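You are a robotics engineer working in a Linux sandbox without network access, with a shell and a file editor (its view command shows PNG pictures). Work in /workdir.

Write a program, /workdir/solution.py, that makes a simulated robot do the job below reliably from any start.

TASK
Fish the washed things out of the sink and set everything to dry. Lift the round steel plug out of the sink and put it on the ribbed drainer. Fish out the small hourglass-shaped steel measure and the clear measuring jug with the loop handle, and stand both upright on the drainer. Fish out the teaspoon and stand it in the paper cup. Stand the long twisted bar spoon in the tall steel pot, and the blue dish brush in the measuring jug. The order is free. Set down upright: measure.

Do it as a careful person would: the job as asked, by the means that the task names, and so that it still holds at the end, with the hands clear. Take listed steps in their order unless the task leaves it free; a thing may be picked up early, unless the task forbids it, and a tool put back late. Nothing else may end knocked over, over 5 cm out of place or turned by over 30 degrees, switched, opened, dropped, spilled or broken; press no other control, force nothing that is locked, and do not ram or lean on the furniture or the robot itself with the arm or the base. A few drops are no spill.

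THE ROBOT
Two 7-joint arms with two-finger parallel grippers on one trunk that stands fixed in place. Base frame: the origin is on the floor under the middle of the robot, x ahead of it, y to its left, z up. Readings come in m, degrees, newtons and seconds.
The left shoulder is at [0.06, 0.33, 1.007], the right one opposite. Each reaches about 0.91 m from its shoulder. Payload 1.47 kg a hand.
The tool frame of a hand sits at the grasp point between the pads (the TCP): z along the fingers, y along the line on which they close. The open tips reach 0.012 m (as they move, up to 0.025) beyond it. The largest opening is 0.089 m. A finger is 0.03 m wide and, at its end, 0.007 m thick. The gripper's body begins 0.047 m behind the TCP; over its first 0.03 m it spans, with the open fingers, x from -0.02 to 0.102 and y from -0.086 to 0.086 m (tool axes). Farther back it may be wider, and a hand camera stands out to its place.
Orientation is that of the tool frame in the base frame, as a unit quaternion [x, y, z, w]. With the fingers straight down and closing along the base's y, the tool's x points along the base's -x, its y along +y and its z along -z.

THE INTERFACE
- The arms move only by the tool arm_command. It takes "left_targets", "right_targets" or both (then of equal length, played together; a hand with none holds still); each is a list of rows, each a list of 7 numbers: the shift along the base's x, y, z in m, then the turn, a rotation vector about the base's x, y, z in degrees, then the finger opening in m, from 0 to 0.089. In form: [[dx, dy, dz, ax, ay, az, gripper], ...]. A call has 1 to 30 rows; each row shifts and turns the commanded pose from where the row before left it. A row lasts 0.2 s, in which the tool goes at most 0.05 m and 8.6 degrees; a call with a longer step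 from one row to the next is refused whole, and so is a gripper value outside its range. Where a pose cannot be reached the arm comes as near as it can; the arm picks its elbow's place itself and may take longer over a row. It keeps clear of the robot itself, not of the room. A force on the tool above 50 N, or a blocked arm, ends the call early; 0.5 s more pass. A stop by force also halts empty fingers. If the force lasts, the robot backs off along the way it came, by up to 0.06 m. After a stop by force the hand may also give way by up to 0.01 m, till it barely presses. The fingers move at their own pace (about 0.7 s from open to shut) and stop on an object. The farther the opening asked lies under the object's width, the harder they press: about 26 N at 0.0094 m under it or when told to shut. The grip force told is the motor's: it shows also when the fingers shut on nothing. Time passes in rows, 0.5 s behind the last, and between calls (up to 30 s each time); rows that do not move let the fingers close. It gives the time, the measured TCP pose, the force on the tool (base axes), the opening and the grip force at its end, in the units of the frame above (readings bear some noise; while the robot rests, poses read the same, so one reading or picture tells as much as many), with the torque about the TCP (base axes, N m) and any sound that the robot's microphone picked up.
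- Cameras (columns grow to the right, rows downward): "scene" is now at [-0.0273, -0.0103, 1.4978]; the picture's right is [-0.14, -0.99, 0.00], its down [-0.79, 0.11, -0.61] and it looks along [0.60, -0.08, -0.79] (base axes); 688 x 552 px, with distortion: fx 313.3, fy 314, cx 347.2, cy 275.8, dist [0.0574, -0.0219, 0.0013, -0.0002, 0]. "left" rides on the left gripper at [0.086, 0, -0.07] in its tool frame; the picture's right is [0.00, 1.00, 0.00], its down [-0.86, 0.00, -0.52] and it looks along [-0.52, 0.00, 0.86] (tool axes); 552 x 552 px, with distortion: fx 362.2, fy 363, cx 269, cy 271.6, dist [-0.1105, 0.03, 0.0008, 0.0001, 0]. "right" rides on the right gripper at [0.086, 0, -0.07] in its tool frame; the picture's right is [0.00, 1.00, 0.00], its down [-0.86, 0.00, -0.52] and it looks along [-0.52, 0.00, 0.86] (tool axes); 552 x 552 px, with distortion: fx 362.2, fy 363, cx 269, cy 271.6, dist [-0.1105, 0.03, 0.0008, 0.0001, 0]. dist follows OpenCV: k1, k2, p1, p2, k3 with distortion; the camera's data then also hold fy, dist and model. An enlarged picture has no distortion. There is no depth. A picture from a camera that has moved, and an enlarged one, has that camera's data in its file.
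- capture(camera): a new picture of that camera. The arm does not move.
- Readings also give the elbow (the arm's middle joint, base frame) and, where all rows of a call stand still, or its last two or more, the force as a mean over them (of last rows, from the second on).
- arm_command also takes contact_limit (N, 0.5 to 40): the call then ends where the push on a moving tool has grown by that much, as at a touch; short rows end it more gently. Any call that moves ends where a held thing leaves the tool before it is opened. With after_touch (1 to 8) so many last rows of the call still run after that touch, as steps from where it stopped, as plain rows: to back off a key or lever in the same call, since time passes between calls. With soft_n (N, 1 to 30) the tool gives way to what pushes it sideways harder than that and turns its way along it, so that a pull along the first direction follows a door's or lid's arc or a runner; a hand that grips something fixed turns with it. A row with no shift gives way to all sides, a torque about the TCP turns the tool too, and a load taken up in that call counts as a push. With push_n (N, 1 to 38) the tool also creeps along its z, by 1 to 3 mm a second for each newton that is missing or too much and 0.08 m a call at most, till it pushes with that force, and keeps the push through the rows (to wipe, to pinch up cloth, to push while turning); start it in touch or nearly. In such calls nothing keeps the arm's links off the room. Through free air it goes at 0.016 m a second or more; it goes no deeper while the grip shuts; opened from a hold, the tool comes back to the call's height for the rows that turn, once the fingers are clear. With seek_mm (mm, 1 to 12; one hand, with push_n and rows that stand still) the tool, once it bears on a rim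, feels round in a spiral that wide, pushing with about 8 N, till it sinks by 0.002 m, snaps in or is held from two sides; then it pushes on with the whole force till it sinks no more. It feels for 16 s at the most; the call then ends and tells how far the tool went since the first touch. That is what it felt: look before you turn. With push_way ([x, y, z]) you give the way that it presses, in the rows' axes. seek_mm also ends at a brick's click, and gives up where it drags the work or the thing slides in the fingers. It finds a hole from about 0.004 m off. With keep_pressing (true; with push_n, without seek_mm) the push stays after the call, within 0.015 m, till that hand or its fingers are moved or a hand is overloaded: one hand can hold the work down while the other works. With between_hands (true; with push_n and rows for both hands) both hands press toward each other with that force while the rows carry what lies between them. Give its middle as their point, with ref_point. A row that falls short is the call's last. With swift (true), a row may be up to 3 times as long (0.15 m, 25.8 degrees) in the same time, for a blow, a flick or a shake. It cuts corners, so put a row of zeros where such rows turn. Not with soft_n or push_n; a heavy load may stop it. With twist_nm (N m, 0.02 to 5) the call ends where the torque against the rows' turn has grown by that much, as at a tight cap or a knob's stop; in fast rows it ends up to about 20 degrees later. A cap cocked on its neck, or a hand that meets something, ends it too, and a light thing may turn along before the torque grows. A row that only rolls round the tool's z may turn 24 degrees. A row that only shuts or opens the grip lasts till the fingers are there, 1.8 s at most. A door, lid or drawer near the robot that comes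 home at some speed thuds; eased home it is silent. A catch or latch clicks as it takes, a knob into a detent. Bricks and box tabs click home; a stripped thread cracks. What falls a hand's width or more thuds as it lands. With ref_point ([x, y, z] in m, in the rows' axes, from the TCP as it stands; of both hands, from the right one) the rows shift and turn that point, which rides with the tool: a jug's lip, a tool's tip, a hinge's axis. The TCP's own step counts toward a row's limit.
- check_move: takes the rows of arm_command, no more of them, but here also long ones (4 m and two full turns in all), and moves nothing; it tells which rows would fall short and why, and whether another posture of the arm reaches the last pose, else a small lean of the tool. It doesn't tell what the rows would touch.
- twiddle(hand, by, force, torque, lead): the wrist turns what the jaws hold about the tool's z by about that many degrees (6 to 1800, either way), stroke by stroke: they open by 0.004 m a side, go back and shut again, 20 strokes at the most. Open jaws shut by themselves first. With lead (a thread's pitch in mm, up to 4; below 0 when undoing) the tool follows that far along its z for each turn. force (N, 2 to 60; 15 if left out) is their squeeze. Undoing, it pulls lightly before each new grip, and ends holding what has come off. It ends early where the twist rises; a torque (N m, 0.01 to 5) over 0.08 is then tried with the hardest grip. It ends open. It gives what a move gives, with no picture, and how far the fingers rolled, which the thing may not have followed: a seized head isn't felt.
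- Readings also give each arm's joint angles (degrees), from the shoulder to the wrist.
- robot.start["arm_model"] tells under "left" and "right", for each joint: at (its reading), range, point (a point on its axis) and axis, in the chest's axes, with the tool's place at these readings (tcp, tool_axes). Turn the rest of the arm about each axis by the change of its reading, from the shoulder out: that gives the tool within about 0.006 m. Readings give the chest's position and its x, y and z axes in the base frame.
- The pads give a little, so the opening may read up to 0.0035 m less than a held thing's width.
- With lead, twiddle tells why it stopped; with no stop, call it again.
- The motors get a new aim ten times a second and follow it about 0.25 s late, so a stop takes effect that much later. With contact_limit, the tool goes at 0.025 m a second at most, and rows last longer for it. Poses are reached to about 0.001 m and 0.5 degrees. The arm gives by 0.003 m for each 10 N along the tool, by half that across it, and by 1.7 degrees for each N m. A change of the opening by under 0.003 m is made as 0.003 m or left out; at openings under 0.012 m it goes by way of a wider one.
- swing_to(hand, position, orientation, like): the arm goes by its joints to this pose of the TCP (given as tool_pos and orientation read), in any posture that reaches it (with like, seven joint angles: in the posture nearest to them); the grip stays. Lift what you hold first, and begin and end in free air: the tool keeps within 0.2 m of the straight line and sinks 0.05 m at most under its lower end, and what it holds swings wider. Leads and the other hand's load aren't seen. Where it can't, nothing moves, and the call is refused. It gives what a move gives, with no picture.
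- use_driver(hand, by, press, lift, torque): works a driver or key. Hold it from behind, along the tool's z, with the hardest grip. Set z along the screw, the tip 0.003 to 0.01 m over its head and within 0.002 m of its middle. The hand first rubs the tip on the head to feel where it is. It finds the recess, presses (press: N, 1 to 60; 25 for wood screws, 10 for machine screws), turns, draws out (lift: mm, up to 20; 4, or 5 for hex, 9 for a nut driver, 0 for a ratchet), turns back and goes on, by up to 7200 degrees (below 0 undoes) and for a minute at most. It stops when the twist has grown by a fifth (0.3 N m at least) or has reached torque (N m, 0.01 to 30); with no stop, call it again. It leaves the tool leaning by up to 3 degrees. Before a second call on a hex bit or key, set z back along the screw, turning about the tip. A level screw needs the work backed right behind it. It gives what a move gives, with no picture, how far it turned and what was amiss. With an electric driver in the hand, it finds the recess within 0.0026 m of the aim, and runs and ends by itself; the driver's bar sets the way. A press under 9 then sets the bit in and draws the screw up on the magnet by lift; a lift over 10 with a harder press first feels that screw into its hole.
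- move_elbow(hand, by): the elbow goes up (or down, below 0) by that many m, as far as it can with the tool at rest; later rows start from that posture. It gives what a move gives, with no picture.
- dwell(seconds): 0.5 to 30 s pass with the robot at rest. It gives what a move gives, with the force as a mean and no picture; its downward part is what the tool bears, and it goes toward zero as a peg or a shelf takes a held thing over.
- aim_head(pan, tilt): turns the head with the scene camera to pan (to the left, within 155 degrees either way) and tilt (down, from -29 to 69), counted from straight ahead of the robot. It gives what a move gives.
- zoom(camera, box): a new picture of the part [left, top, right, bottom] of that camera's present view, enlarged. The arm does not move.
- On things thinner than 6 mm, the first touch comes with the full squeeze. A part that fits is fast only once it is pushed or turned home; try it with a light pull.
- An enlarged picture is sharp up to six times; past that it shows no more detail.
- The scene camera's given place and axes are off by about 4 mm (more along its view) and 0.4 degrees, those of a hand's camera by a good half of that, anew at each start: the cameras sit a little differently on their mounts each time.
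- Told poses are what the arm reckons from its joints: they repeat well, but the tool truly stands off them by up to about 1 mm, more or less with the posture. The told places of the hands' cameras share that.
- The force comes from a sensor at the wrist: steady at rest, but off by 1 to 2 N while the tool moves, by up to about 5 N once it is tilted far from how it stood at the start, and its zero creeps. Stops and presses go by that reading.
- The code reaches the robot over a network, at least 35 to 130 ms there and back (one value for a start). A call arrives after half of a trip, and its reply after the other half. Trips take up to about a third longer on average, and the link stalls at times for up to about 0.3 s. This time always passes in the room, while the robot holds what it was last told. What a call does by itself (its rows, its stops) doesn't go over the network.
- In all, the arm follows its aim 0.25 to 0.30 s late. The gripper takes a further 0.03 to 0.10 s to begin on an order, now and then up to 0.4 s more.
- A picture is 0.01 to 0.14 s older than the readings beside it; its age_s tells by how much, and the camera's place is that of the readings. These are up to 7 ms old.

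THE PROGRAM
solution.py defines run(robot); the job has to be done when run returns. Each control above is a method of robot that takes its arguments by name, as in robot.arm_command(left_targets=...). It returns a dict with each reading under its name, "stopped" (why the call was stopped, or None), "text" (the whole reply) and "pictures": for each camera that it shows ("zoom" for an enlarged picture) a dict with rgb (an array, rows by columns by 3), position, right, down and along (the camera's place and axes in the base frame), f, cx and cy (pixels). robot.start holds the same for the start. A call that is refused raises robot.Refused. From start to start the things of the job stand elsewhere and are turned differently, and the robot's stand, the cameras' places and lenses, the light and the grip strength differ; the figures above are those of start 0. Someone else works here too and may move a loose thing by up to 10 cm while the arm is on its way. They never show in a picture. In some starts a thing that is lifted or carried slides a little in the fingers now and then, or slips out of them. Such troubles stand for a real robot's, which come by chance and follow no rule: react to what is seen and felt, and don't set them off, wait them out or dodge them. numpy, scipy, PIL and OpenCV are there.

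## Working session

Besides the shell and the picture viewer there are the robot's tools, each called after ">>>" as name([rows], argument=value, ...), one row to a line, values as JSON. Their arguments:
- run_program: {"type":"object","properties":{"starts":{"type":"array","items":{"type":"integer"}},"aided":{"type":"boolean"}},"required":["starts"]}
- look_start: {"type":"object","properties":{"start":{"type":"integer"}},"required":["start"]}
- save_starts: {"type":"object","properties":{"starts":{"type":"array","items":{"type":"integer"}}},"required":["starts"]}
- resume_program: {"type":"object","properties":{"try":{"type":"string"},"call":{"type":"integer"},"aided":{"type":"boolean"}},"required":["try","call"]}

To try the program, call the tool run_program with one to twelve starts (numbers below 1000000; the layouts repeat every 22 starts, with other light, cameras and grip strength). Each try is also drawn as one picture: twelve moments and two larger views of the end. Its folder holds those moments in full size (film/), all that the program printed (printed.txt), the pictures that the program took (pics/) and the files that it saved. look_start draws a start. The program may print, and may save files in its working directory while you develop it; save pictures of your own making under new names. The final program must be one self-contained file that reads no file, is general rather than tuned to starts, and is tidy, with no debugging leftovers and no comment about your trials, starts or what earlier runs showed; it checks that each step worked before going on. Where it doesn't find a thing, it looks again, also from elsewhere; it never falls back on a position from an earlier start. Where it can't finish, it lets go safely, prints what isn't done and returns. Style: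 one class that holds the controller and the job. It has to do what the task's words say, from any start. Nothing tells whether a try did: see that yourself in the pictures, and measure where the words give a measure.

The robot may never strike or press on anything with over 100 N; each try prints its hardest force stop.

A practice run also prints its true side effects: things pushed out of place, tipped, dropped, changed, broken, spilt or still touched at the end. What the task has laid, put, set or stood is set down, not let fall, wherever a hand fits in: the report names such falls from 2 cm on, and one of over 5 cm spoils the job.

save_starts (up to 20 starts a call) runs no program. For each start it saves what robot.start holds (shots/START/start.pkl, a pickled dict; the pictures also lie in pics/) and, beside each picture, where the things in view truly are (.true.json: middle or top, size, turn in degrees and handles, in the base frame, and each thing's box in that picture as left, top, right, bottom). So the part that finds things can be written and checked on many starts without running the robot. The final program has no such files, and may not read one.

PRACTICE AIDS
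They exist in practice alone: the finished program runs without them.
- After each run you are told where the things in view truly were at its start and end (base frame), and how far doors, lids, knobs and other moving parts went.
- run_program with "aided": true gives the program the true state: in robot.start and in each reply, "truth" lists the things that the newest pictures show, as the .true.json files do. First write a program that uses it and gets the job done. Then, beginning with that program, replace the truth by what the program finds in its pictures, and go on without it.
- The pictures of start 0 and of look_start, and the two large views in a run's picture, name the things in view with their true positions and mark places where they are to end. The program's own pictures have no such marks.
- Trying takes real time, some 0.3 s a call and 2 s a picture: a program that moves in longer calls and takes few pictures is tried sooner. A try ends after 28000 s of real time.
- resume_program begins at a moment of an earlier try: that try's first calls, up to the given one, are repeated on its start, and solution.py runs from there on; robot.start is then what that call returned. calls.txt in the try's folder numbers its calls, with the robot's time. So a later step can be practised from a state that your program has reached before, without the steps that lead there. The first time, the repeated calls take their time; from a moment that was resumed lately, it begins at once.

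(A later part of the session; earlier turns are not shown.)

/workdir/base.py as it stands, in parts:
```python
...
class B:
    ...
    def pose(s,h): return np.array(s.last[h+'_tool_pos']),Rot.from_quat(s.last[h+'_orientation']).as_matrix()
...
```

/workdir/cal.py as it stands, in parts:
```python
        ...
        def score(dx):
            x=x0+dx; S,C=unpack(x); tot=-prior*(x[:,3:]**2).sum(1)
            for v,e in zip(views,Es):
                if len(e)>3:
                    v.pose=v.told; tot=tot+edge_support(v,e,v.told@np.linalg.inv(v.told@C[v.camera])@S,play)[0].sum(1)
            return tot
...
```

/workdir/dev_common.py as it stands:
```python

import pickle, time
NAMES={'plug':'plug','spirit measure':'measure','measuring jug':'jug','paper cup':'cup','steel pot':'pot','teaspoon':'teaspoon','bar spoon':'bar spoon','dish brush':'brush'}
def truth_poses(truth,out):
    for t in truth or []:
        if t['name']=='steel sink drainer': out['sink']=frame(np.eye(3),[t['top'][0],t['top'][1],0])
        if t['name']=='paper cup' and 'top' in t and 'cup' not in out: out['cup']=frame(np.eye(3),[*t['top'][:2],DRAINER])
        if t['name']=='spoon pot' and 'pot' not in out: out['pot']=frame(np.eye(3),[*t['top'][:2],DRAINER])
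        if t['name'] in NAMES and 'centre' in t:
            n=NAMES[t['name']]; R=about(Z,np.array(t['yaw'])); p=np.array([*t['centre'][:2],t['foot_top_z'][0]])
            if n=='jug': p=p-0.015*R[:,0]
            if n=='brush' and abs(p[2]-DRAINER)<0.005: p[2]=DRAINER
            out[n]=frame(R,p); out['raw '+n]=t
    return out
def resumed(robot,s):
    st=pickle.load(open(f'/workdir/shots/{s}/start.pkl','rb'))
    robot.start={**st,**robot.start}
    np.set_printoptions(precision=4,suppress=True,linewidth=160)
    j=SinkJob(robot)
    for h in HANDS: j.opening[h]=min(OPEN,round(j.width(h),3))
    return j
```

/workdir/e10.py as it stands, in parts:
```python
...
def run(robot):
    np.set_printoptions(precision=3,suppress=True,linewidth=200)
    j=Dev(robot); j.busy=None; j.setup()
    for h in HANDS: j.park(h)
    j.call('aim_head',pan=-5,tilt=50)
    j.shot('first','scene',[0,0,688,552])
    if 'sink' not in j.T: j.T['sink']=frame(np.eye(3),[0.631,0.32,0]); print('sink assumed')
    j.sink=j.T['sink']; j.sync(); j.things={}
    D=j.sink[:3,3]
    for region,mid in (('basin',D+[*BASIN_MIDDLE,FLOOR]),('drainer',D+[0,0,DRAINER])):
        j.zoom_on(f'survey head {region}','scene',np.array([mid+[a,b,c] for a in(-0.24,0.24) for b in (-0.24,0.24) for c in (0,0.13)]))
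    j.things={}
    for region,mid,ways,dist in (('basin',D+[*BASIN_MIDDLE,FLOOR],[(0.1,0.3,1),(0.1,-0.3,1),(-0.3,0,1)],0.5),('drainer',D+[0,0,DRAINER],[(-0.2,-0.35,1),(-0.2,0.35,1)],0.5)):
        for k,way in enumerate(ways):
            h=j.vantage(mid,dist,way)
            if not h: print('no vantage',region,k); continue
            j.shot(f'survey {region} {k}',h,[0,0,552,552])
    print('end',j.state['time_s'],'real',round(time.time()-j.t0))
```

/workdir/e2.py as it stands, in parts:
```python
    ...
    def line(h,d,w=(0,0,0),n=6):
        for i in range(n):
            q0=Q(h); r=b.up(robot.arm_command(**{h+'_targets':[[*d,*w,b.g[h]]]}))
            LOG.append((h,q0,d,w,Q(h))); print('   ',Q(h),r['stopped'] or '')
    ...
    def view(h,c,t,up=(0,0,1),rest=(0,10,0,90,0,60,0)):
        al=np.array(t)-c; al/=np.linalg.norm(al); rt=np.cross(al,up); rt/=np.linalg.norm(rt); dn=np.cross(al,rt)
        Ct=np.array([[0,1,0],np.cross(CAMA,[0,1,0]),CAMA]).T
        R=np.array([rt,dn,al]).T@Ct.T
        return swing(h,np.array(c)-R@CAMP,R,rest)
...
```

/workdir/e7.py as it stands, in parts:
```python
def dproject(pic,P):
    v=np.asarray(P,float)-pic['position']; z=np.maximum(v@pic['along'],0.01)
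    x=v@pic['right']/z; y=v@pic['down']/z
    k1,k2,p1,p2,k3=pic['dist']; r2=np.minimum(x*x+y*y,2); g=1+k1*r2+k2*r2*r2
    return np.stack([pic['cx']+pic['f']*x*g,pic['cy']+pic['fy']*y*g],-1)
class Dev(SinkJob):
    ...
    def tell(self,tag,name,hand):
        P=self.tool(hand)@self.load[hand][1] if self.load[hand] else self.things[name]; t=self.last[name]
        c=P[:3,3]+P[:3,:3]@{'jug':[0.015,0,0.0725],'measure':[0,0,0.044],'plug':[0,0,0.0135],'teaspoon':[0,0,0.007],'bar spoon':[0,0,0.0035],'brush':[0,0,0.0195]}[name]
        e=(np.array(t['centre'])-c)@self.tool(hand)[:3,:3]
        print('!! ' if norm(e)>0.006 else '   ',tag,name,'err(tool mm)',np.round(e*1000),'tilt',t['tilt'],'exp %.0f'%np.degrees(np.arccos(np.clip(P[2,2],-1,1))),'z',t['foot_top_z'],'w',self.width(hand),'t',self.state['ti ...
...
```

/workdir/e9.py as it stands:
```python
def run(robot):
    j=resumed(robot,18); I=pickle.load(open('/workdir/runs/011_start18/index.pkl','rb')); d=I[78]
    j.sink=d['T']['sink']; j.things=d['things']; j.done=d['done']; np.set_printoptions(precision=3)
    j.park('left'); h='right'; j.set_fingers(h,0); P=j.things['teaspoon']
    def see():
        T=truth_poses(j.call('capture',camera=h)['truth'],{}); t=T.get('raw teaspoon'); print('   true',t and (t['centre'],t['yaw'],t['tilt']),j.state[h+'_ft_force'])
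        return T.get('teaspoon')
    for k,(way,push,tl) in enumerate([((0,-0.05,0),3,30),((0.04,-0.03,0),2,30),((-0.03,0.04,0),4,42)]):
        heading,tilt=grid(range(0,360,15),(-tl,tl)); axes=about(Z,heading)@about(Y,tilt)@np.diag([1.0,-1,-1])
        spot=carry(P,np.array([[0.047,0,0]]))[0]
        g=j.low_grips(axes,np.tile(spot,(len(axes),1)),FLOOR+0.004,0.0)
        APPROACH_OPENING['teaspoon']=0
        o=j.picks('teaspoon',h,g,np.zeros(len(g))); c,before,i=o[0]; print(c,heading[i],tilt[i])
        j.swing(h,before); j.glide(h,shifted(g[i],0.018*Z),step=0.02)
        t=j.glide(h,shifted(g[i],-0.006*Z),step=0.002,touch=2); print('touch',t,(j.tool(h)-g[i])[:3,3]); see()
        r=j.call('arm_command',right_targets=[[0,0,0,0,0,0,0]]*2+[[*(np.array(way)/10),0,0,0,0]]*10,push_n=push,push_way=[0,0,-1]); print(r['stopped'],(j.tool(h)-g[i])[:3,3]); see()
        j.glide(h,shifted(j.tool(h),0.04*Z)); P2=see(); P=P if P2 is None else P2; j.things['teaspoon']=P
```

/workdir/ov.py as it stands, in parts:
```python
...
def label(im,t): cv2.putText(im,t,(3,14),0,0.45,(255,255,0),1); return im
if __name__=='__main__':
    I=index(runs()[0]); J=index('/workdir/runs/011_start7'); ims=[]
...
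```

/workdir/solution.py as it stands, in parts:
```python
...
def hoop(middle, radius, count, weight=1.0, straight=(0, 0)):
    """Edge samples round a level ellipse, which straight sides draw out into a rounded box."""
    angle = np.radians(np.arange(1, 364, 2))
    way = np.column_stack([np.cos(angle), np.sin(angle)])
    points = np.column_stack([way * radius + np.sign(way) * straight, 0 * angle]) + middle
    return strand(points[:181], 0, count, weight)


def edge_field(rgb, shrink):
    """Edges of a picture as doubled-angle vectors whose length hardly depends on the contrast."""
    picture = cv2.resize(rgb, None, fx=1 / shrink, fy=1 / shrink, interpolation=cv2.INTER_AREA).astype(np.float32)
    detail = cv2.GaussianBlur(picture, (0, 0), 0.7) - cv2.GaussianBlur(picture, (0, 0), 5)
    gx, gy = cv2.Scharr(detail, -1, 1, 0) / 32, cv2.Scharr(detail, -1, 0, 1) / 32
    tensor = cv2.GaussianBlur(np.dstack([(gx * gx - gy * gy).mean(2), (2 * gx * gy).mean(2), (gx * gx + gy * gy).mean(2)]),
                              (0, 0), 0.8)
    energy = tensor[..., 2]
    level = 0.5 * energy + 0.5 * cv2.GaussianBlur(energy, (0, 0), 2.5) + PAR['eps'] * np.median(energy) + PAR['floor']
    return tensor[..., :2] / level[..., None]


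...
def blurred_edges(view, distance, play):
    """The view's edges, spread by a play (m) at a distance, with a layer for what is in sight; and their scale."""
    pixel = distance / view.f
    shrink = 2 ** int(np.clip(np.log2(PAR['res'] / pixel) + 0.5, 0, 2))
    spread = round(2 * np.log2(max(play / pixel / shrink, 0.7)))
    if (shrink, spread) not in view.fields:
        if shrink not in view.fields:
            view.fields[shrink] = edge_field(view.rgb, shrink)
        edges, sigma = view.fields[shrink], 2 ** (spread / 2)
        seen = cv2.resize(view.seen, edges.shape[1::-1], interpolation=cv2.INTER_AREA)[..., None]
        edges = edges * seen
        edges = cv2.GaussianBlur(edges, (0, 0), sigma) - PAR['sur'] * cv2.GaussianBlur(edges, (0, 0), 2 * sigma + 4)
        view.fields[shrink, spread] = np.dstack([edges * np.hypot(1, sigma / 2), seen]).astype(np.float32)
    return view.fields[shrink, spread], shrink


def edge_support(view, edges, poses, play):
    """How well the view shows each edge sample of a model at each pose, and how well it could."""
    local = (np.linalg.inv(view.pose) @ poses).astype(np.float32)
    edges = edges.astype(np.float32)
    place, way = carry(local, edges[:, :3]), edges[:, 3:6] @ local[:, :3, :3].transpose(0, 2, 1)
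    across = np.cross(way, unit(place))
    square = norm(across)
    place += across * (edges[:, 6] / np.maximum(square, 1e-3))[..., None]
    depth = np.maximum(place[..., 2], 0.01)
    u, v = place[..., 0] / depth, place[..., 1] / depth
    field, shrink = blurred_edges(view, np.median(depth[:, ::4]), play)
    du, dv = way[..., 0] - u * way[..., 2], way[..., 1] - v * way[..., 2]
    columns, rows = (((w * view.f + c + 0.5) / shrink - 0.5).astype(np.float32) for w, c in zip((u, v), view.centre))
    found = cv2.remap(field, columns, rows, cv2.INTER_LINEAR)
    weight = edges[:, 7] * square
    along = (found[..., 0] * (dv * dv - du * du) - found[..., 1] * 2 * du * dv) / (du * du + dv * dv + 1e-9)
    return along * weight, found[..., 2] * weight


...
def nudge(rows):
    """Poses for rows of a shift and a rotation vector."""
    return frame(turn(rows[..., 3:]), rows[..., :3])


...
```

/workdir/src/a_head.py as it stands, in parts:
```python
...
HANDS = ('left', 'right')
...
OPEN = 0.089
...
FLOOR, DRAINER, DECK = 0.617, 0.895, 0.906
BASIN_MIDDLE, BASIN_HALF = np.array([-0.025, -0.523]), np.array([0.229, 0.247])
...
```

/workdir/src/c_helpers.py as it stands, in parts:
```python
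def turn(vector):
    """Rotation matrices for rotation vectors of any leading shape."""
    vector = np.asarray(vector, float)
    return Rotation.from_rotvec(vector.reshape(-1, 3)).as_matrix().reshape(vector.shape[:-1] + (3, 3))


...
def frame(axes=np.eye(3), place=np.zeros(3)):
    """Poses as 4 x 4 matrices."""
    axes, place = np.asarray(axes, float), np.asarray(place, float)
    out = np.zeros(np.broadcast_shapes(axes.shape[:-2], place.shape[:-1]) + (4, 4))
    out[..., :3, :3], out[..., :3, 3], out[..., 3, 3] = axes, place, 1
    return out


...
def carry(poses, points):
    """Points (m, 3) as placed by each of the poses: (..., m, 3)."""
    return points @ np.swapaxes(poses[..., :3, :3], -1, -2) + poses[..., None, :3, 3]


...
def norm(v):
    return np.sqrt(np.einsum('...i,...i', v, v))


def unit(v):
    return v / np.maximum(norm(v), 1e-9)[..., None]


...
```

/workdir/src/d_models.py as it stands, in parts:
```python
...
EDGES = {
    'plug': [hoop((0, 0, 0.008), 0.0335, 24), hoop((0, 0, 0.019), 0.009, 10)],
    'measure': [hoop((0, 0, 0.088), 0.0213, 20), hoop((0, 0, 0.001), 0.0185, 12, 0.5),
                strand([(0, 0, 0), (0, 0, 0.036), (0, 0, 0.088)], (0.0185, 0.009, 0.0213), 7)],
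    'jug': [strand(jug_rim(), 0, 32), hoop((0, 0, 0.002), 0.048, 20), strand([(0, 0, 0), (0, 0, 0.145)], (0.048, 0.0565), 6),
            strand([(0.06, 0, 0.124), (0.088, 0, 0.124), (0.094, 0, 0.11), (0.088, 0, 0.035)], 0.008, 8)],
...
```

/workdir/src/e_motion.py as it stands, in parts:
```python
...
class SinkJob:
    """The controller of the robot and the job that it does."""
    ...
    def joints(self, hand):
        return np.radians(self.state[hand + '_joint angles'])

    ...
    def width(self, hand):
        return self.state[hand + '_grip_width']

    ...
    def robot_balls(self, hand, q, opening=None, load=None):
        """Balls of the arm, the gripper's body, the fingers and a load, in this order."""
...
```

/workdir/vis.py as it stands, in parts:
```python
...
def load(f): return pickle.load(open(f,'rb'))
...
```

```bash
cd /workdir; cat > src/d_edges.py <<'E'


def strand(points, radii=0.0, count=None, weight=1.0):
    """Edge samples along a line through points: place, direction, offset, flare and weight.

    With radii the line is the axis of a round body, and the samples lie on both sides of its outline.
    """
    table = np.column_stack([np.array(points, float), np.broadcast_to(radii, len(points))])
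    run = np.concatenate([[0], np.cumsum(norm(np.diff(table[:, :3], axis=0)))])
    knots = np.column_stack([np.interp(np.linspace(0, run[-1], count + 1), run, column) for column in table.T])
    middle, step = (knots[1:] + knots[:-1]) / 2, np.diff(knots, axis=0)
    sides = [np.column_stack([middle[:, :3], unit(step[:, :3]), side * middle[:, 3], step[:, 3] / norm(step[:, :3]),
                              np.full(count, weight)]) for side in ((1, -1) if np.any(radii) else (1,))]
    return np.vstack(sides)


def hoop(middle, radius, count, weight=1.0, straight=(0, 0)):
    """Edge samples round a level ellipse, which straight sides draw out into a rounded box."""
    angle = np.radians(np.arange(1, 362, 2))
    way = np.column_stack([np.cos(angle), np.sin(angle)])
    points = np.column_stack([way * radius + np.sign(way) * straight, 0 * angle]) + middle
    edges = strand(points, 0, count, weight)
    edges[:, :3] = strand(points, 0, 9 * count)[4::9, :3]
    return edges


def edge_field(rgb, shrink):
    """Edges of a picture as doubled-angle vectors whose length hardly depends on the contrast."""
    picture = cv2.resize(rgb, None, fx=1 / shrink, fy=1 / shrink, interpolation=cv2.INTER_AREA).astype(np.float32)
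    picture = cv2.GaussianBlur(255 * (picture / 255) ** PAR['gamma'], (0, 0), PAR['pre'])
    gx, gy = cv2.Scharr(picture, -1, 1, 0) / 32, cv2.Scharr(picture, -1, 0, 1) / 32
    if PAR['hp']:
        gx, gy = (g - cv2.GaussianBlur(g, (0, 0), PAR['hp']) for g in (gx, gy))
    tensor = cv2.GaussianBlur(np.dstack([(gx * gx - gy * gy).mean(2), (2 * gx * gy).mean(2), (gx * gx + gy * gy).mean(2)]),
                              (0, 0), PAR['ten'])
    energy = tensor[..., 2]
    level = PAR['own'] * energy + (1 - PAR['own']) * cv2.GaussianBlur(energy, (0, 0), PAR['wide']) + PAR['eps'] * np.median(energy) + PAR['floor']
    return tensor[..., :2] / level[..., None]


def project(view, points):
    local = (points - view.pose[:3, 3]) @ view.pose[:3, :3]
    return local[..., :2] / np.maximum(local[..., 2:], 0.01) * view.f + view.centre


def blurred_edges(view, distance, play):
    """The view's edges, spread by a play (m) at a distance, with a layer for what is in sight; and their scale."""
    pixel = distance / view.f
    shrink = 2 ** int(np.clip(np.log2(PAR['res'] / pixel) + 0.5, 0, 2))
    spread = round(2 * np.log2(max(play / pixel / shrink, 0.7)))
    if (shrink, spread) not in view.fields:
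        if shrink not in view.fields:
            view.fields[shrink] = edge_field(view.rgb, shrink)
        edges, sigma = view.fields[shrink], 2 ** (spread / 2)
        seen = cv2.resize(view.seen, edges.shape[1::-1], interpolation=cv2.INTER_AREA)[..., None]
        edges = edges * seen
        edges = cv2.GaussianBlur(edges, (0, 0), sigma) - PAR['sur'] * cv2.GaussianBlur(edges, (0, 0), 2 * sigma + PAR['surw'])
        view.fields[shrink, spread] = np.dstack([edges * np.hypot(1, sigma / 2), seen]).astype(np.float32)
    return view.fields[shrink, spread], shrink


def cross(a, b):
    """Cross products over the first axis."""
    return np.array([a[1] * b[2] - a[2] * b[1], a[2] * b[0] - a[0] * b[2], a[0] * b[1] - a[1] * b[0]])


def edge_support(view, edges, poses, play):
    """How well the view shows each edge sample of a model at each pose, and how well it could."""
    local = (np.linalg.inv(view.pose) @ poses)[:, :3].transpose(1, 0, 2).astype(np.float32)
    edges = edges.T.astype(np.float32)
    place, way = local[..., :3] @ edges[:3] + local[..., 3:], local[..., :3] @ edges[3:6]
    offset, flare, weight = edges[6:]
    sight = place / np.sqrt((place * place).sum(0))
    facing = (way * sight).sum(0)
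    square = np.sqrt(np.maximum(1 - facing * facing, 1e-4))
    weight = weight * square
    if offset.any():
        towards = np.clip(flare * facing / square, -1, 1)
        sideways = np.sqrt(1 - towards * towards)
        outwards = (cross(way, sight) * np.sign(offset) * sideways + (sight - way * facing) * towards) / square
        place, way, weight = place + outwards * np.abs(offset), way + outwards * flare, weight * sideways
    depth = np.maximum(place[2], 0.01)
    spot = place[:2] / depth
    du, dv = way[:2] - spot * way[2]
    field, shrink = blurred_edges(view, view.distance, play)
    columns, rows = (spot * np.float32(view.f) + np.float32(view.centre + 0.5)[:, None, None]) / shrink - 0.5
    found = cv2.remap(field, columns, rows, cv2.INTER_LINEAR)
    along = (found[..., 0] * (dv * dv - du * du) - found[..., 1] * 2 * du * dv) / (du * du + dv * dv + 1e-9)
    return along * weight, found[..., 2] * weight


PAR = dict(eps=4.0, floor=0.1, res=0.0006, sur=0.8, surw=4, hp=0, pre=0.7, ten=0.8, own=0.5, wide=2.5, gamma=1.0)


def nudge(rows):
    """Poses for rows of a shift and a rotation vector."""
    return frame(turn(rows[..., 3:]), rows[..., :3])


def climb(score, starts, spread, rounds, random):
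    """Moves rows of parameters uphill on a score by random trials that draw in from the given spread."""
    rows, count = starts, 8 * starts.shape[1]
    for step in range(rounds):
        trials = random.normal(0, spread * 0.25 ** (step / rounds), (len(rows), count // 2, rows.shape[1]))
        trials = rows[:, None] + np.concatenate([trials, -trials], 1)
        order = np.argsort(-score(trials), axis=1)[:, :count // 6]
        rows = np.take_along_axis(trials, order[..., None], 1).mean(1)
    return rows
E
cat > ds.py <<'E'
import sys,json,pickle,time,glob,os
os.environ['OMP_NUM_THREADS']='1'; os.environ['OPENBLAS_NUM_THREADS']='1'
exec(''.join(open(f).read() for f in sorted(glob.glob('/workdir/src/[a-h]_*.py')))+open('/workdir/dev_common.py').read())
cv2.setNumThreads(1)
np.set_printoptions(precision=3,suppress=True,linewidth=170)
class Fake:
    class Refused(Exception): pass
    def __init__(s,st): s.start=st
def runs(): return sorted(os.path.dirname(f) for f in glob.glob('/workdir/runs/01[0-4]*/index.pkl'))
def index(r):
    I=pickle.load(open(r+'/index.pkl','rb'))
    for d in I: d['run']=r
    return I
def pic(d,und=True):
    p=dict(d['pic']); p['rgb']=cv2.imread(f"{d['run']}/d{d['n']:03d}.png")[...,::-1].copy()
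    if und and p.get('dist') is not None:
        K=np.array([[p['f'],0,p['cx']],[0,p['fy'],p['cy']],[0,0,1]]); K2=K.copy(); K2[0,0]=K2[1,1]=p['f']*(0.97 if p['dist'][0]<0 else 1.03)
        m=cv2.initUndistortRectifyMap(K,np.array(p['dist']),None,K2,p['rgb'].shape[1::-1],cv2.CV_32FC1)
        p['rgb']=cv2.remap(p['rgb'],*m,cv2.INTER_CUBIC,borderMode=cv2.BORDER_REPLICATE); p['f']=K2[0,0]; del p['dist'],p['fy']
    return p
def show(im,f='v/a.png'): cv2.imwrite('/workdir/'+f,np.clip(im[...,::-1] if im.ndim==3 else im,0,255).astype(np.uint8))
from types import SimpleNamespace
_J={}
def job(d):
    s=int(d['run'].split('start')[-1])
    if d['run'] not in _J: _J[d['run']]=SinkJob(Fake(pickle.load(open(f'/workdir/shots/{s if s<26 else s%22}/start.pkl','rb'))))
    j=_J[d['run']]; j.state={**j.state,**d['state']}; j.opening={h:max(0.0,min(OPEN,j.width(h))) for h in HANDS}; return j
def mkview(d,target=None,sink=None):
    j=job(d); p=pic(d); pose=frame(np.transpose([p['right'],p['down'],p['along']]),p['position'])
    v=SimpleNamespace(rgb=p['rgb'],f=p['f'],centre=np.array([p['cx'],p['cy']]),told=pose,pose=pose,camera=d['cam'],fields={},d=d)
    if target is None:
        S=d['T'].get('sink',frame(place=(0.631,0.32,0))); target=S[:3,3]+([*BASIN_MIDDLE,FLOOR] if 'basin' in d['tag'] else [0,0,DRAINER]); sink=S
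    v.distance=(target-pose[:3,3])@pose[:3,2]
    seen=np.ones(p['rgb'].shape[:2],np.float32)
    if sink is not None and target[2]<DRAINER-0.05:
        rim=carry(sink,hoop((*BASIN_MIDDLE,DECK),0.05,40,straight=BASIN_HALF-0.043)[:,:3])
        if ((rim-pose[:3,3])@pose[:3,2]).min()>0.03:
            seen=cv2.fillPoly(0*seen,[np.round(project(v,rim)).astype(np.int32)],1)
    for h in HANDS:
        P,r=j.robot_balls(h,j.joints(h)); P=P[0]
        z=(P-pose[:3,3])@pose[:3,2]; uv=project(v,P); dist=norm(P-pose[:3,3])
        for k in np.flatnonzero((z>0.03)&(dist>r+0.02)):
            cv2.circle(seen,tuple(np.round(uv[k]).astype(int).tolist()),int(v.f*(r[k]+0.003)*np.sqrt(dist[k]/z[k])/z[k]),0,-1)
    v.seen=seen; return v
def survey(r):
    I=index(r); S=[d for d in I if d['tag'].startswith('survey')]; T=S[-1]['T']
    for d in S: d['T']=T
    return [mkview(d) for d in S if 'tile' not in d['tag'] and d['tag']!='survey head'],T
def pts(v,E,P):
    p=carry(P,E[:,:3]); t=E[:,3:6]@P[:3,:3].T; s=unit(p-v.pose[:3,3]); fa=(t*s).sum(1,keepdims=True); sq=np.sqrt(np.maximum(1-fa**2,1e-4))
    k=np.clip(E[:,7:8]*fa/sq,-1,1); o=(np.cross(t,s)*np.sign(E[:,6:7])*np.sqrt(1-k*k)+(s-t*fa)*k)/sq; p=p+o*np.abs(E[:,6:7]); t=t+o*E[:,7:8]
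    return project(v,p-0.001*t),project(v,p+0.001*t)
def overlay(v,items,size=440,crop=True,pad=1.15):
    A=[pts(v,np.vstack(E) if isinstance(E,list) else E,P) for E,P in items]; a=np.vstack([x[0] for x in A]); b=np.vstack([x[1] for x in A])
    lo,hi=a.min(0),a.max(0); m=(lo+hi)/2; h=(hi-lo).max()/2*pad+4
    if not crop: m=np.array(v.rgb.shape[1::-1])/2; h=m.max()
    s=size/2/h; im=cv2.warpAffine((v.rgb*(0.7+0.3*v.seen[...,None])).astype(np.uint8),np.array([[s,0,size/2-s*m[0]],[0,s,size/2-s*m[1]]]),(size,size),flags=cv2.INTER_CUBIC)
    for k,(a,b) in enumerate(A):
      for x,y in zip((a-m)*s+size/2,(b-m)*s+size/2):
        if np.abs(x).max()<5000: cv2.line(im,tuple((x*16).astype(int).tolist()),tuple((y*16).astype(int).tolist()),((0,255,0),(255,0,255))[k%2 if len(A)==2 else 0],1,cv2.LINE_AA,4)
    return im
def sheet(ims,cols,f='v/a.png'):
    ims=ims+[ims[0]*0]*(-len(ims)%cols); show(np.vstack([np.hstack(ims[k:k+cols]) for k in range(0,len(ims),cols)]),f)
def label(im,t): cv2.putText(im,t,(3,14),0,0.45,(255,255,0),1); return im
E
cat > t6.py <<'E'
from ds import *
ims=[]
for r in ('014_start0','014_start6','014_start9'):
    V,T=survey('/workdir/runs/'+r)
    for v in V[2:]: ims.append(label(overlay(v,[(EDGES[n],T[n]) for n in EDGES],400,False),v.d['tag']+v.camera))
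sheet(ims,5)
E
python t6.py
```

```text
(no output)
```

View /workdir/v/a.png

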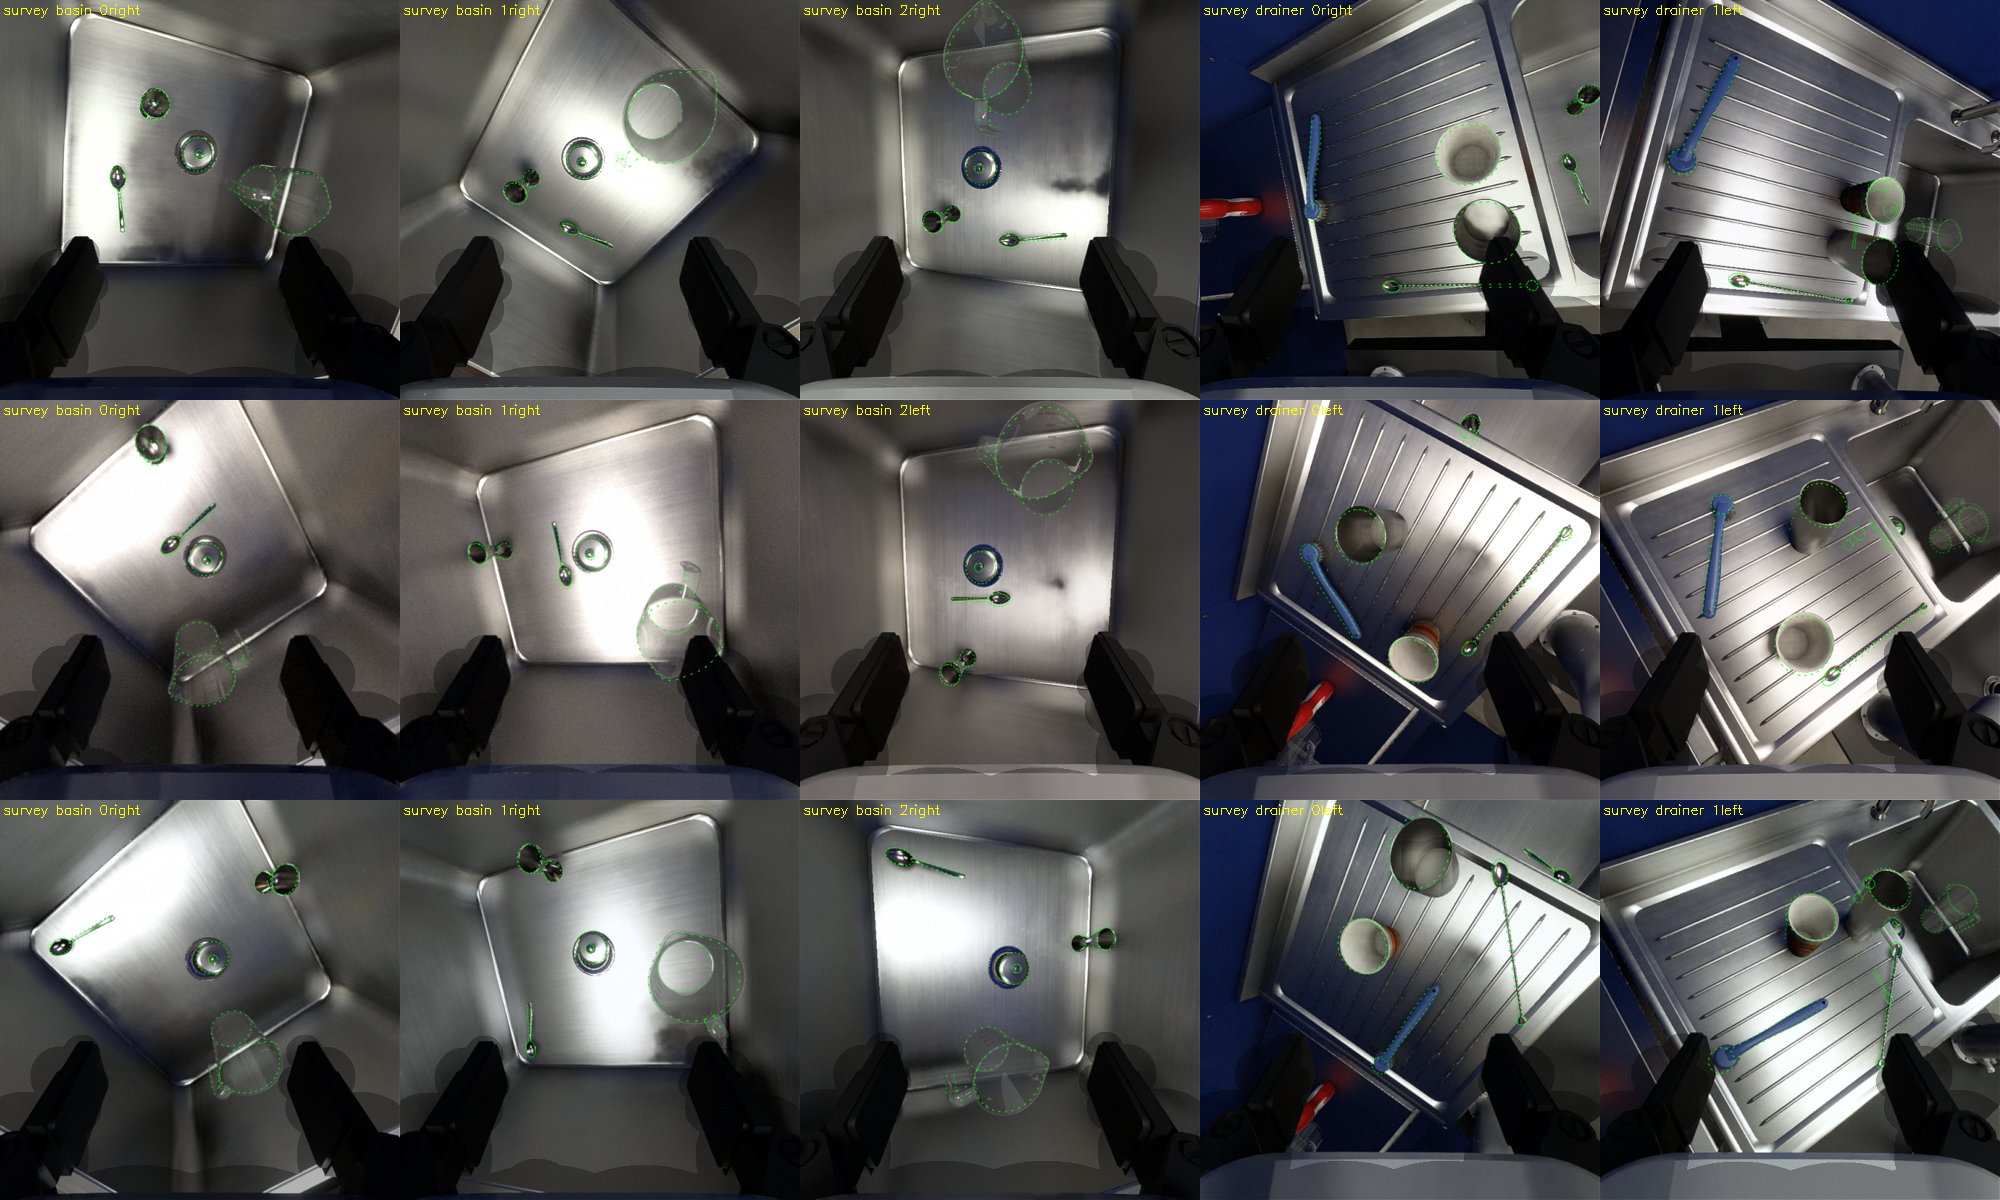

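```bash
cd /workdir; cat > fitshape.py <<'E'
from ds import *
def jrim(p):
    a=np.radians(np.arange(0,361,5)); r=p['r']+p['sp']*np.exp(-((a-np.pi)/(p['sw']*20))**2)
    return np.column_stack([r*np.cos(a),r*np.sin(a),0*a+p['z']])
M={
'ribs':(dict(x0=.182,x1=-.2176,z=.897,y=0.0),lambda p:[np.vstack([strand([(x,-.2+p['y'],p['z']),(x,.2+p['y'],p['z'])],0,8) for x in np.linspace(p['x0'],p['x1'],10)])]),
'border':(dict(x=0,y=0,z=.896,r=.03,a=.257,b=.229),lambda p:[hoop((p['x'],p['y'],p['z']),p['r'],80,straight=(p['a']-p['r'],p['b']-p['r']))]),
'floor':(dict(x=-.023,y=-.523,z=.62,r=.035,a=.225,b=.243),lambda p:[hoop((p['x'],p['y'],p['z']),p['r'],80,straight=(p['a']-p['r'],p['b']-p['r']))]),
'top':(dict(x=-.025,y=-.523,z=.9,r=.045,a=.24,b=.257),lambda p:[hoop((p['x'],p['y'],p['z']),p['r'],80,straight=(p['a']-p['r'],p['b']-p['r']))]),
'drain':(dict(x=.004,y=-.523,z=.618,r=.044),lambda p:[hoop((p['x'],p['y'],p['z']),p['r'],24)]),
'plug':(dict(z=.008,r=.0335,z1=.011,r1=.027,z2=.021,r2=.009),lambda p:[hoop((0,0,p['z']),p['r'],24),hoop((0,0,p['z1']),p['r1'],20),hoop((0,0,p['z2']),p['r2'],12)]),
'measure':(dict(z=.088,r=.0213,z0=.001,r0=.0185,zw=.036,rw=.009),lambda p:[hoop((0,0,p['z']),p['r'],20),hoop((0,0,p['z0']),p['r0'],12),strand([(0,0,p['z0']),(0,0,p['zw'])],(p['r0'],p['rw']),3),strand([(0,0,p['zw']),(0,0,p['z'])],(p['rw'],p['r']),4)]),
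'jug':(dict(z=.145,r=.0565,sp=.013,sw=.018,z0=.002,r0=.048,x1=.06,z1=.124,x2=.088,z2=.124,x3=.094,z3=.11,x4=.088,z4=.035,w=.008),lambda p:[strand(jrim(p),0,32),hoop((0,0,p['z0']),p['r0'],20),strand([(0,0,p['z0']),(0,0,p['z'])],(p['r0'],p['r']),6),strand([(p['x%d'%k],0,p['z%d'%k]) for k in (1,2,3,4)],p['w'],10)]),
'cup':(dict(z=.111,r=.0435,r0=.03,r1=.0415,z0=0.001,rb=.03),lambda p:[hoop((0,0,p['z']),p['r'],28),strand([(0,0,0),(0,0,.105)],(p['r0'],p['r1']),6),hoop((0,0,p['z0']),p['rb'],16)]),
'pot':(dict(z=.13,r=.0405,r0=.041,r1=.041,z0=.001,rb=.04),lambda p:[hoop((0,0,p['z']),p['r'],28),strand([(0,0,0),(0,0,.13)],(p['r0'],p['r1']),6),hoop((0,0,p['z0']),p['rb'],16)]),
'teaspoon':(dict(x=.047,z=.011,a=.022,b=.0135,z0=.0015,z1=.004,z2=.012,r0=.0045,r1=.004,r2=.002,xe=-.068),lambda p:[hoop((p['x'],0,p['z']),(p['a'],p['b']),18),strand([(-.064,0,p['z0']),(-.03,0,p['z1']),(.022,0,p['z2'])],(p['r0'],p['r1'],p['r2']),10),strand([(p['xe'],-.002,p['z0']),(p['xe'],.002,p['z0'])],0,1)]),
'bar spoon':(dict(x=.127,z=.005,a=.019,b=.012,xe=-.137,ze=.0035,ea=.008,eb=.007,r=.0025,z1=.0035),lambda p:[hoop((p['x'],0,p['z']),(p['a'],p['b']),18),hoop((p['xe'],0,p['ze']),(p['ea'],p['eb']),10),strand([(-.125,0,p['z1']),(.105,0,p['z1'])],p['r'],14)]),
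'brush':(dict(x=.101,z=.03,r=.021,z0=.008,z1=.012,z2=.024,z3=.033,z4=.032,r0=.009,r1=.0115,r2=.01,r3=.008,r4=.007,xe=-.112,re=.009),lambda p:[hoop((p['x'],0,p['z']),p['r'],14),strand([(x,0,p['z%d'%k]) for k,x in enumerate((-.11,-.06,-.015,.03,.075))],[p['r%d'%k] for k in range(5)],16),hoop((p['xe'],0,p['z0']),p['re'],10)[3:7]]),
}
SINKP=('ribs','border','floor','drain','top')
CAMS=('scene','left','right'); SIG=np.array([0.0023]*3+[0.004]*3)
def region(v): return 'basin' if 'basin' in v.d['tag'] else 'drainer'
REG=dict(ribs='drainer',border='drainer',top='drainer',floor='basin',drain='basin',plug='basin',measure='basin',jug='basin',teaspoon='basin',cup='drainer',pot='drainer',brush='drainer'); REG['bar spoon']='drainer'
rng=np.random.default_rng(0)
def edges(n): return np.vstack(M[n][1](M[n][0]))
def calib(V,T):
    out={}
    for c in CAMS:
        W=[v for v in V if v.camera==c]; x=np.zeros((1,6)); s=SIG*(1.7 if c=='scene' else 1); Es={}
        for reg in ('basin','drainer'):
            L=[]
            for n in M:
                if REG[n]==reg:
                    E=edges(n).copy(); P=T['sink' if n in SINKP else n]; E[:,:3]=carry(P,E[:,:3]); E[:,3:6]=E[:,3:6]@P[:3,:3].T; L.append(E)
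            Es[reg]=np.vstack(L)
        if W:
          for play,sp in ((0.004,0.8),(0.002,0.4),(0.001,0.2)):
            def score(t):
                C=nudge(t[0]*s); tot=-0.3*(t[0]**2).sum(1)
                for v in W: v.pose=v.told; tot=tot+edge_support(v,Es[region(v)],v.told@np.linalg.inv(v.told@C),play)[0].sum(1)
                return tot[None]
            x=climb(score,x,sp,14,rng)
        out[c]=x[0]
        for v in W: v.pose=v.told@nudge(x[0]*s)
    return out
if __name__=='__main__':
  D=[survey(r) for r in runs()]
  for it in range(3):
    t=time.time(); X=[calib(V,T) for V,T in D]
    for c in CAMS: A=np.array([x[c] for x in X]); print(c,'mean',A.mean(0),'sd',A.std(0))
    pickle.dump(dict(zip(runs(),X)),open('cams.pkl','wb'))
    for n,(p,f) in M.items():
        inst=[(v,T['sink' if n in SINKP else n][None]) for V,T in D for v in V if region(v)==REG[n]]
        def val(p):
            E=np.vstack(f(p)); s=[edge_support(v,E,P,0.001) for v,P in inst]; return sum(a.sum() for a,b in s)/sum(b.sum() for a,b in s)
        best=v0=val(p)
        for step in (0.002,0.001,0.0005):
            for k in p:
                for sg in (1,-1):
                    while (b:=val(p|{k:p[k]+sg*step}))>best+0.0005: best=b; p[k]=round(p[k]+sg*step,5)
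        if it==2 or it==0: print(n,'%.3f>%.3f'%(v0,best),p,flush=True)
    for V,T in D:
        for v in V: v.fields={}
    print(time.time()-t)
  pickle.dump({n:M[n][0] for n in M},open('shape.pkl','wb'))
E
python fitshape.py
```

```text
scene mean [-0.24  -0.352  1.001  0.275  0.232 -0.01 ] sd [0.602 0.413 0.667 0.554 0.581 0.597]
left mean [-0.376  1.057  0.454  0.75   0.861 -0.236] sd [0.724 0.545 1.321 0.709 0.808 0.801]
right mean [-0.199  0.522 -0.674  0.056  0.495  0.025] sd [0.606 0.897 1.113 0.621 0.563 0.699]
ribs 0.473>0.522 {'x0': 0.185, 'x1': -0.2166, 'z': 0.8935, 'y': 0.006}
border 0.446>0.637 {'x': -0.001, 'y': -0.001, 'z': 0.895, 'r': 0.0305, 'a': 0.257, 'b': 0.232}
floor 0.514>0.530 {'x': -0.023, 'y': -0.522, 'z': 0.619, 'r': 0.039, 'a': 0.2245, 'b': 0.243}
top 0.441>0.562 {'x': -0.027, 'y': -0.52, 'z': 0.9, 'r': 0.051, 'a': 0.24, 'b': 0.257}
drain 0.440>0.562 {'x': 0.0055, 'y': -0.523, 'z': 0.617, 'r': 0.046}
plug 0.380>0.409 {'z': 0.006, 'r': 0.0335, 'z1': 0.009, 'r1': 0.027, 'z2': 0.019, 'r2': 0.01}
measure 0.671>0.691 {'z': 0.089, 'r': 0.0208, 'z0': 0.001, 'r0': 0.019, 'zw': 0.036, 'rw': 0.009}
jug 0.293>0.463 {'z': 0.1465, 'r': 0.0595, 'sp': 0.0115, 'sw': 0.016, 'z0': 0.002, 'r0': 0.0495, 'x1': 0.059, 'z1': 0.138, 'x2': 0.092, 'z2': 0.13, 'x3': 0.094, 'z3': 0.11, 'x4': 0.092, 'z4': 0.035, 'w': 0.0095}
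cup 0.477>0.560 {'z': 0.113, 'r': 0.0445, 'r0': 0.03, 'r1': 0.0425, 'z0': 0.002, 'rb': 0.03}
pot 0.584>0.596 {'z': 0.1305, 'r': 0.041, 'r0': 0.04, 'r1': 0.041, 'z0': 0.001, 'rb': 0.04}
teaspoon 0.564>0.585 {'x': 0.047, 'z': 0.0105, 'a': 0.0225, 'b': 0.014, 'z0': 0.0025, 'z1': 0.004, 'z2': 0.0165, 'r0': 0.0045, 'r1': 0.004, 'r2': 0.001, 'xe': -0.07}
bar spoon 0.321>0.377 {'x': 0.124, 'z': 0.008, 'a': 0.019, 'b': 0.0125, 'xe': -0.136, 'ze': 0.005, 'ea': 0.0085, 'eb': 0.0075, 'r': 0.0035, 'z1': 0.0035}
brush 0.409>0.519 {'x': 0.097, 'z': 0.0335, 'r': 0.02, 'z0': 0.008, 'z1': 0.012, 'z2': 0.02, 'z3': 0.033, 'z4': 0.034, 'r0': 0.011, 'r1': 0.0115, 'r2': 0.01, 'r3': 0.006, 'r4': 0.009, 'xe': -0.1175, 're': 0.01}
20.762920141220093
scene mean [-0.133 -0.65   0.535  0.007  0.146 -0.204] sd [0.452 0.379 0.629 0.54  0.608 0.51 ]
left mean [-0.183  0.163  0.206 -0.285  0.648 -0.286] sd [0.607 0.52  1.214 0.726 0.647 0.63 ]
right mean [-0.051  0.444 -0.629  0.1    0.21   0.193] sd [0.627 0.705 1.022 0.651 0.542 0.574]
17.649450063705444
scene mean [-0.148 -0.634  0.386 -0.002  0.149 -0.212] sd [0.468 0.395 0.65  0.536 0.643 0.521]
left mean [-0.111  0.052  0.172 -0.41   0.489 -0.197] sd [0.629 0.562 1.216 0.746 0.627 0.631]
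right mean [ 0.052  0.513 -0.526  0.233  0.041  0.2  ] sd [0.612 0.693 1.02  0.626 0.553 0.588]
ribs 0.520>0.525 {'x0': 0.186, 'x1': -0.2166, 'z': 0.892, 'y': 0.006}
border 0.682>0.684 {'x': -0.001, 'y': -0.0005, 'z': 0.895, 'r': 0.0295, 'a': 0.257, 'b': 0.2325}
floor 0.555>0.557 {'x': -0.023, 'y': -0.521, 'z': 0.6195, 'r': 0.038, 'a': 0.224, 'b': 0.242}
top 0.576>0.578 {'x': -0.028, 'y': -0.52, 'z': 0.8995, 'r': 0.052, 'a': 0.24, 'b': 0.257}
drain 0.572>0.572 {'x': 0.0055, 'y': -0.523, 'z': 0.616, 'r': 0.046}
plug 0.416>0.416 {'z': 0.005, 'r': 0.0335, 'z1': 0.0085, 'r1': 0.027, 'z2': 0.019, 'r2': 0.01}
measure 0.701>0.701 {'z': 0.0885, 'r': 0.0208, 'z0': 0.001, 'r0': 0.019, 'zw': 0.036, 'rw': 0.009}
jug 0.487>0.487 {'z': 0.1465, 'r': 0.0595, 'sp': 0.0115, 'sw': 0.015, 'z0': 0.002, 'r0': 0.0495, 'x1': 0.059, 'z1': 0.138, 'x2': 0.092, 'z2': 0.13, 'x3': 0.094, 'z3': 0.11, 'x4': 0.092, 'z4': 0.035, 'w': 0.0095}
cup 0.591>0.591 {'z': 0.113, 'r': 0.045, 'r0': 0.03, 'r1': 0.0425, 'z0': 0.002, 'rb': 0.03}
pot 0.606>0.606 {'z': 0.1305, 'r': 0.041, 'r0': 0.04, 'r1': 0.041, 'z0': 0.0, 'rb': 0.04}
teaspoon 0.592>0.592 {'x': 0.047, 'z': 0.0105, 'a': 0.0225, 'b': 0.014, 'z0': 0.0025, 'z1': 0.004, 'z2': 0.0185, 'r0': 0.0045, 'r1': 0.004, 'r2': 0.001, 'xe': -0.07}
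bar spoon 0.400>0.401 {'x': 0.124, 'z': 0.0075, 'a': 0.019, 'b': 0.0125, 'xe': -0.136, 'ze': 0.005, 'ea': 0.0085, 'eb': 0.0075, 'r': 0.0035, 'z1': 0.0025}
brush 0.549>0.550 {'x': 0.097, 'z': 0.034, 'r': 0.0195, 'z0': 0.008, 'z1': 0.012, 'z2': 0.02, 'z3': 0.033, 'z4': 0.035, 'r0': 0.011, 'r1': 0.0115, 'r2': 0.01, 'r3': 0.006, 'r4': 0.0085, 'xe': -0.1175, 're': 0.01}
17.92861533164978
```

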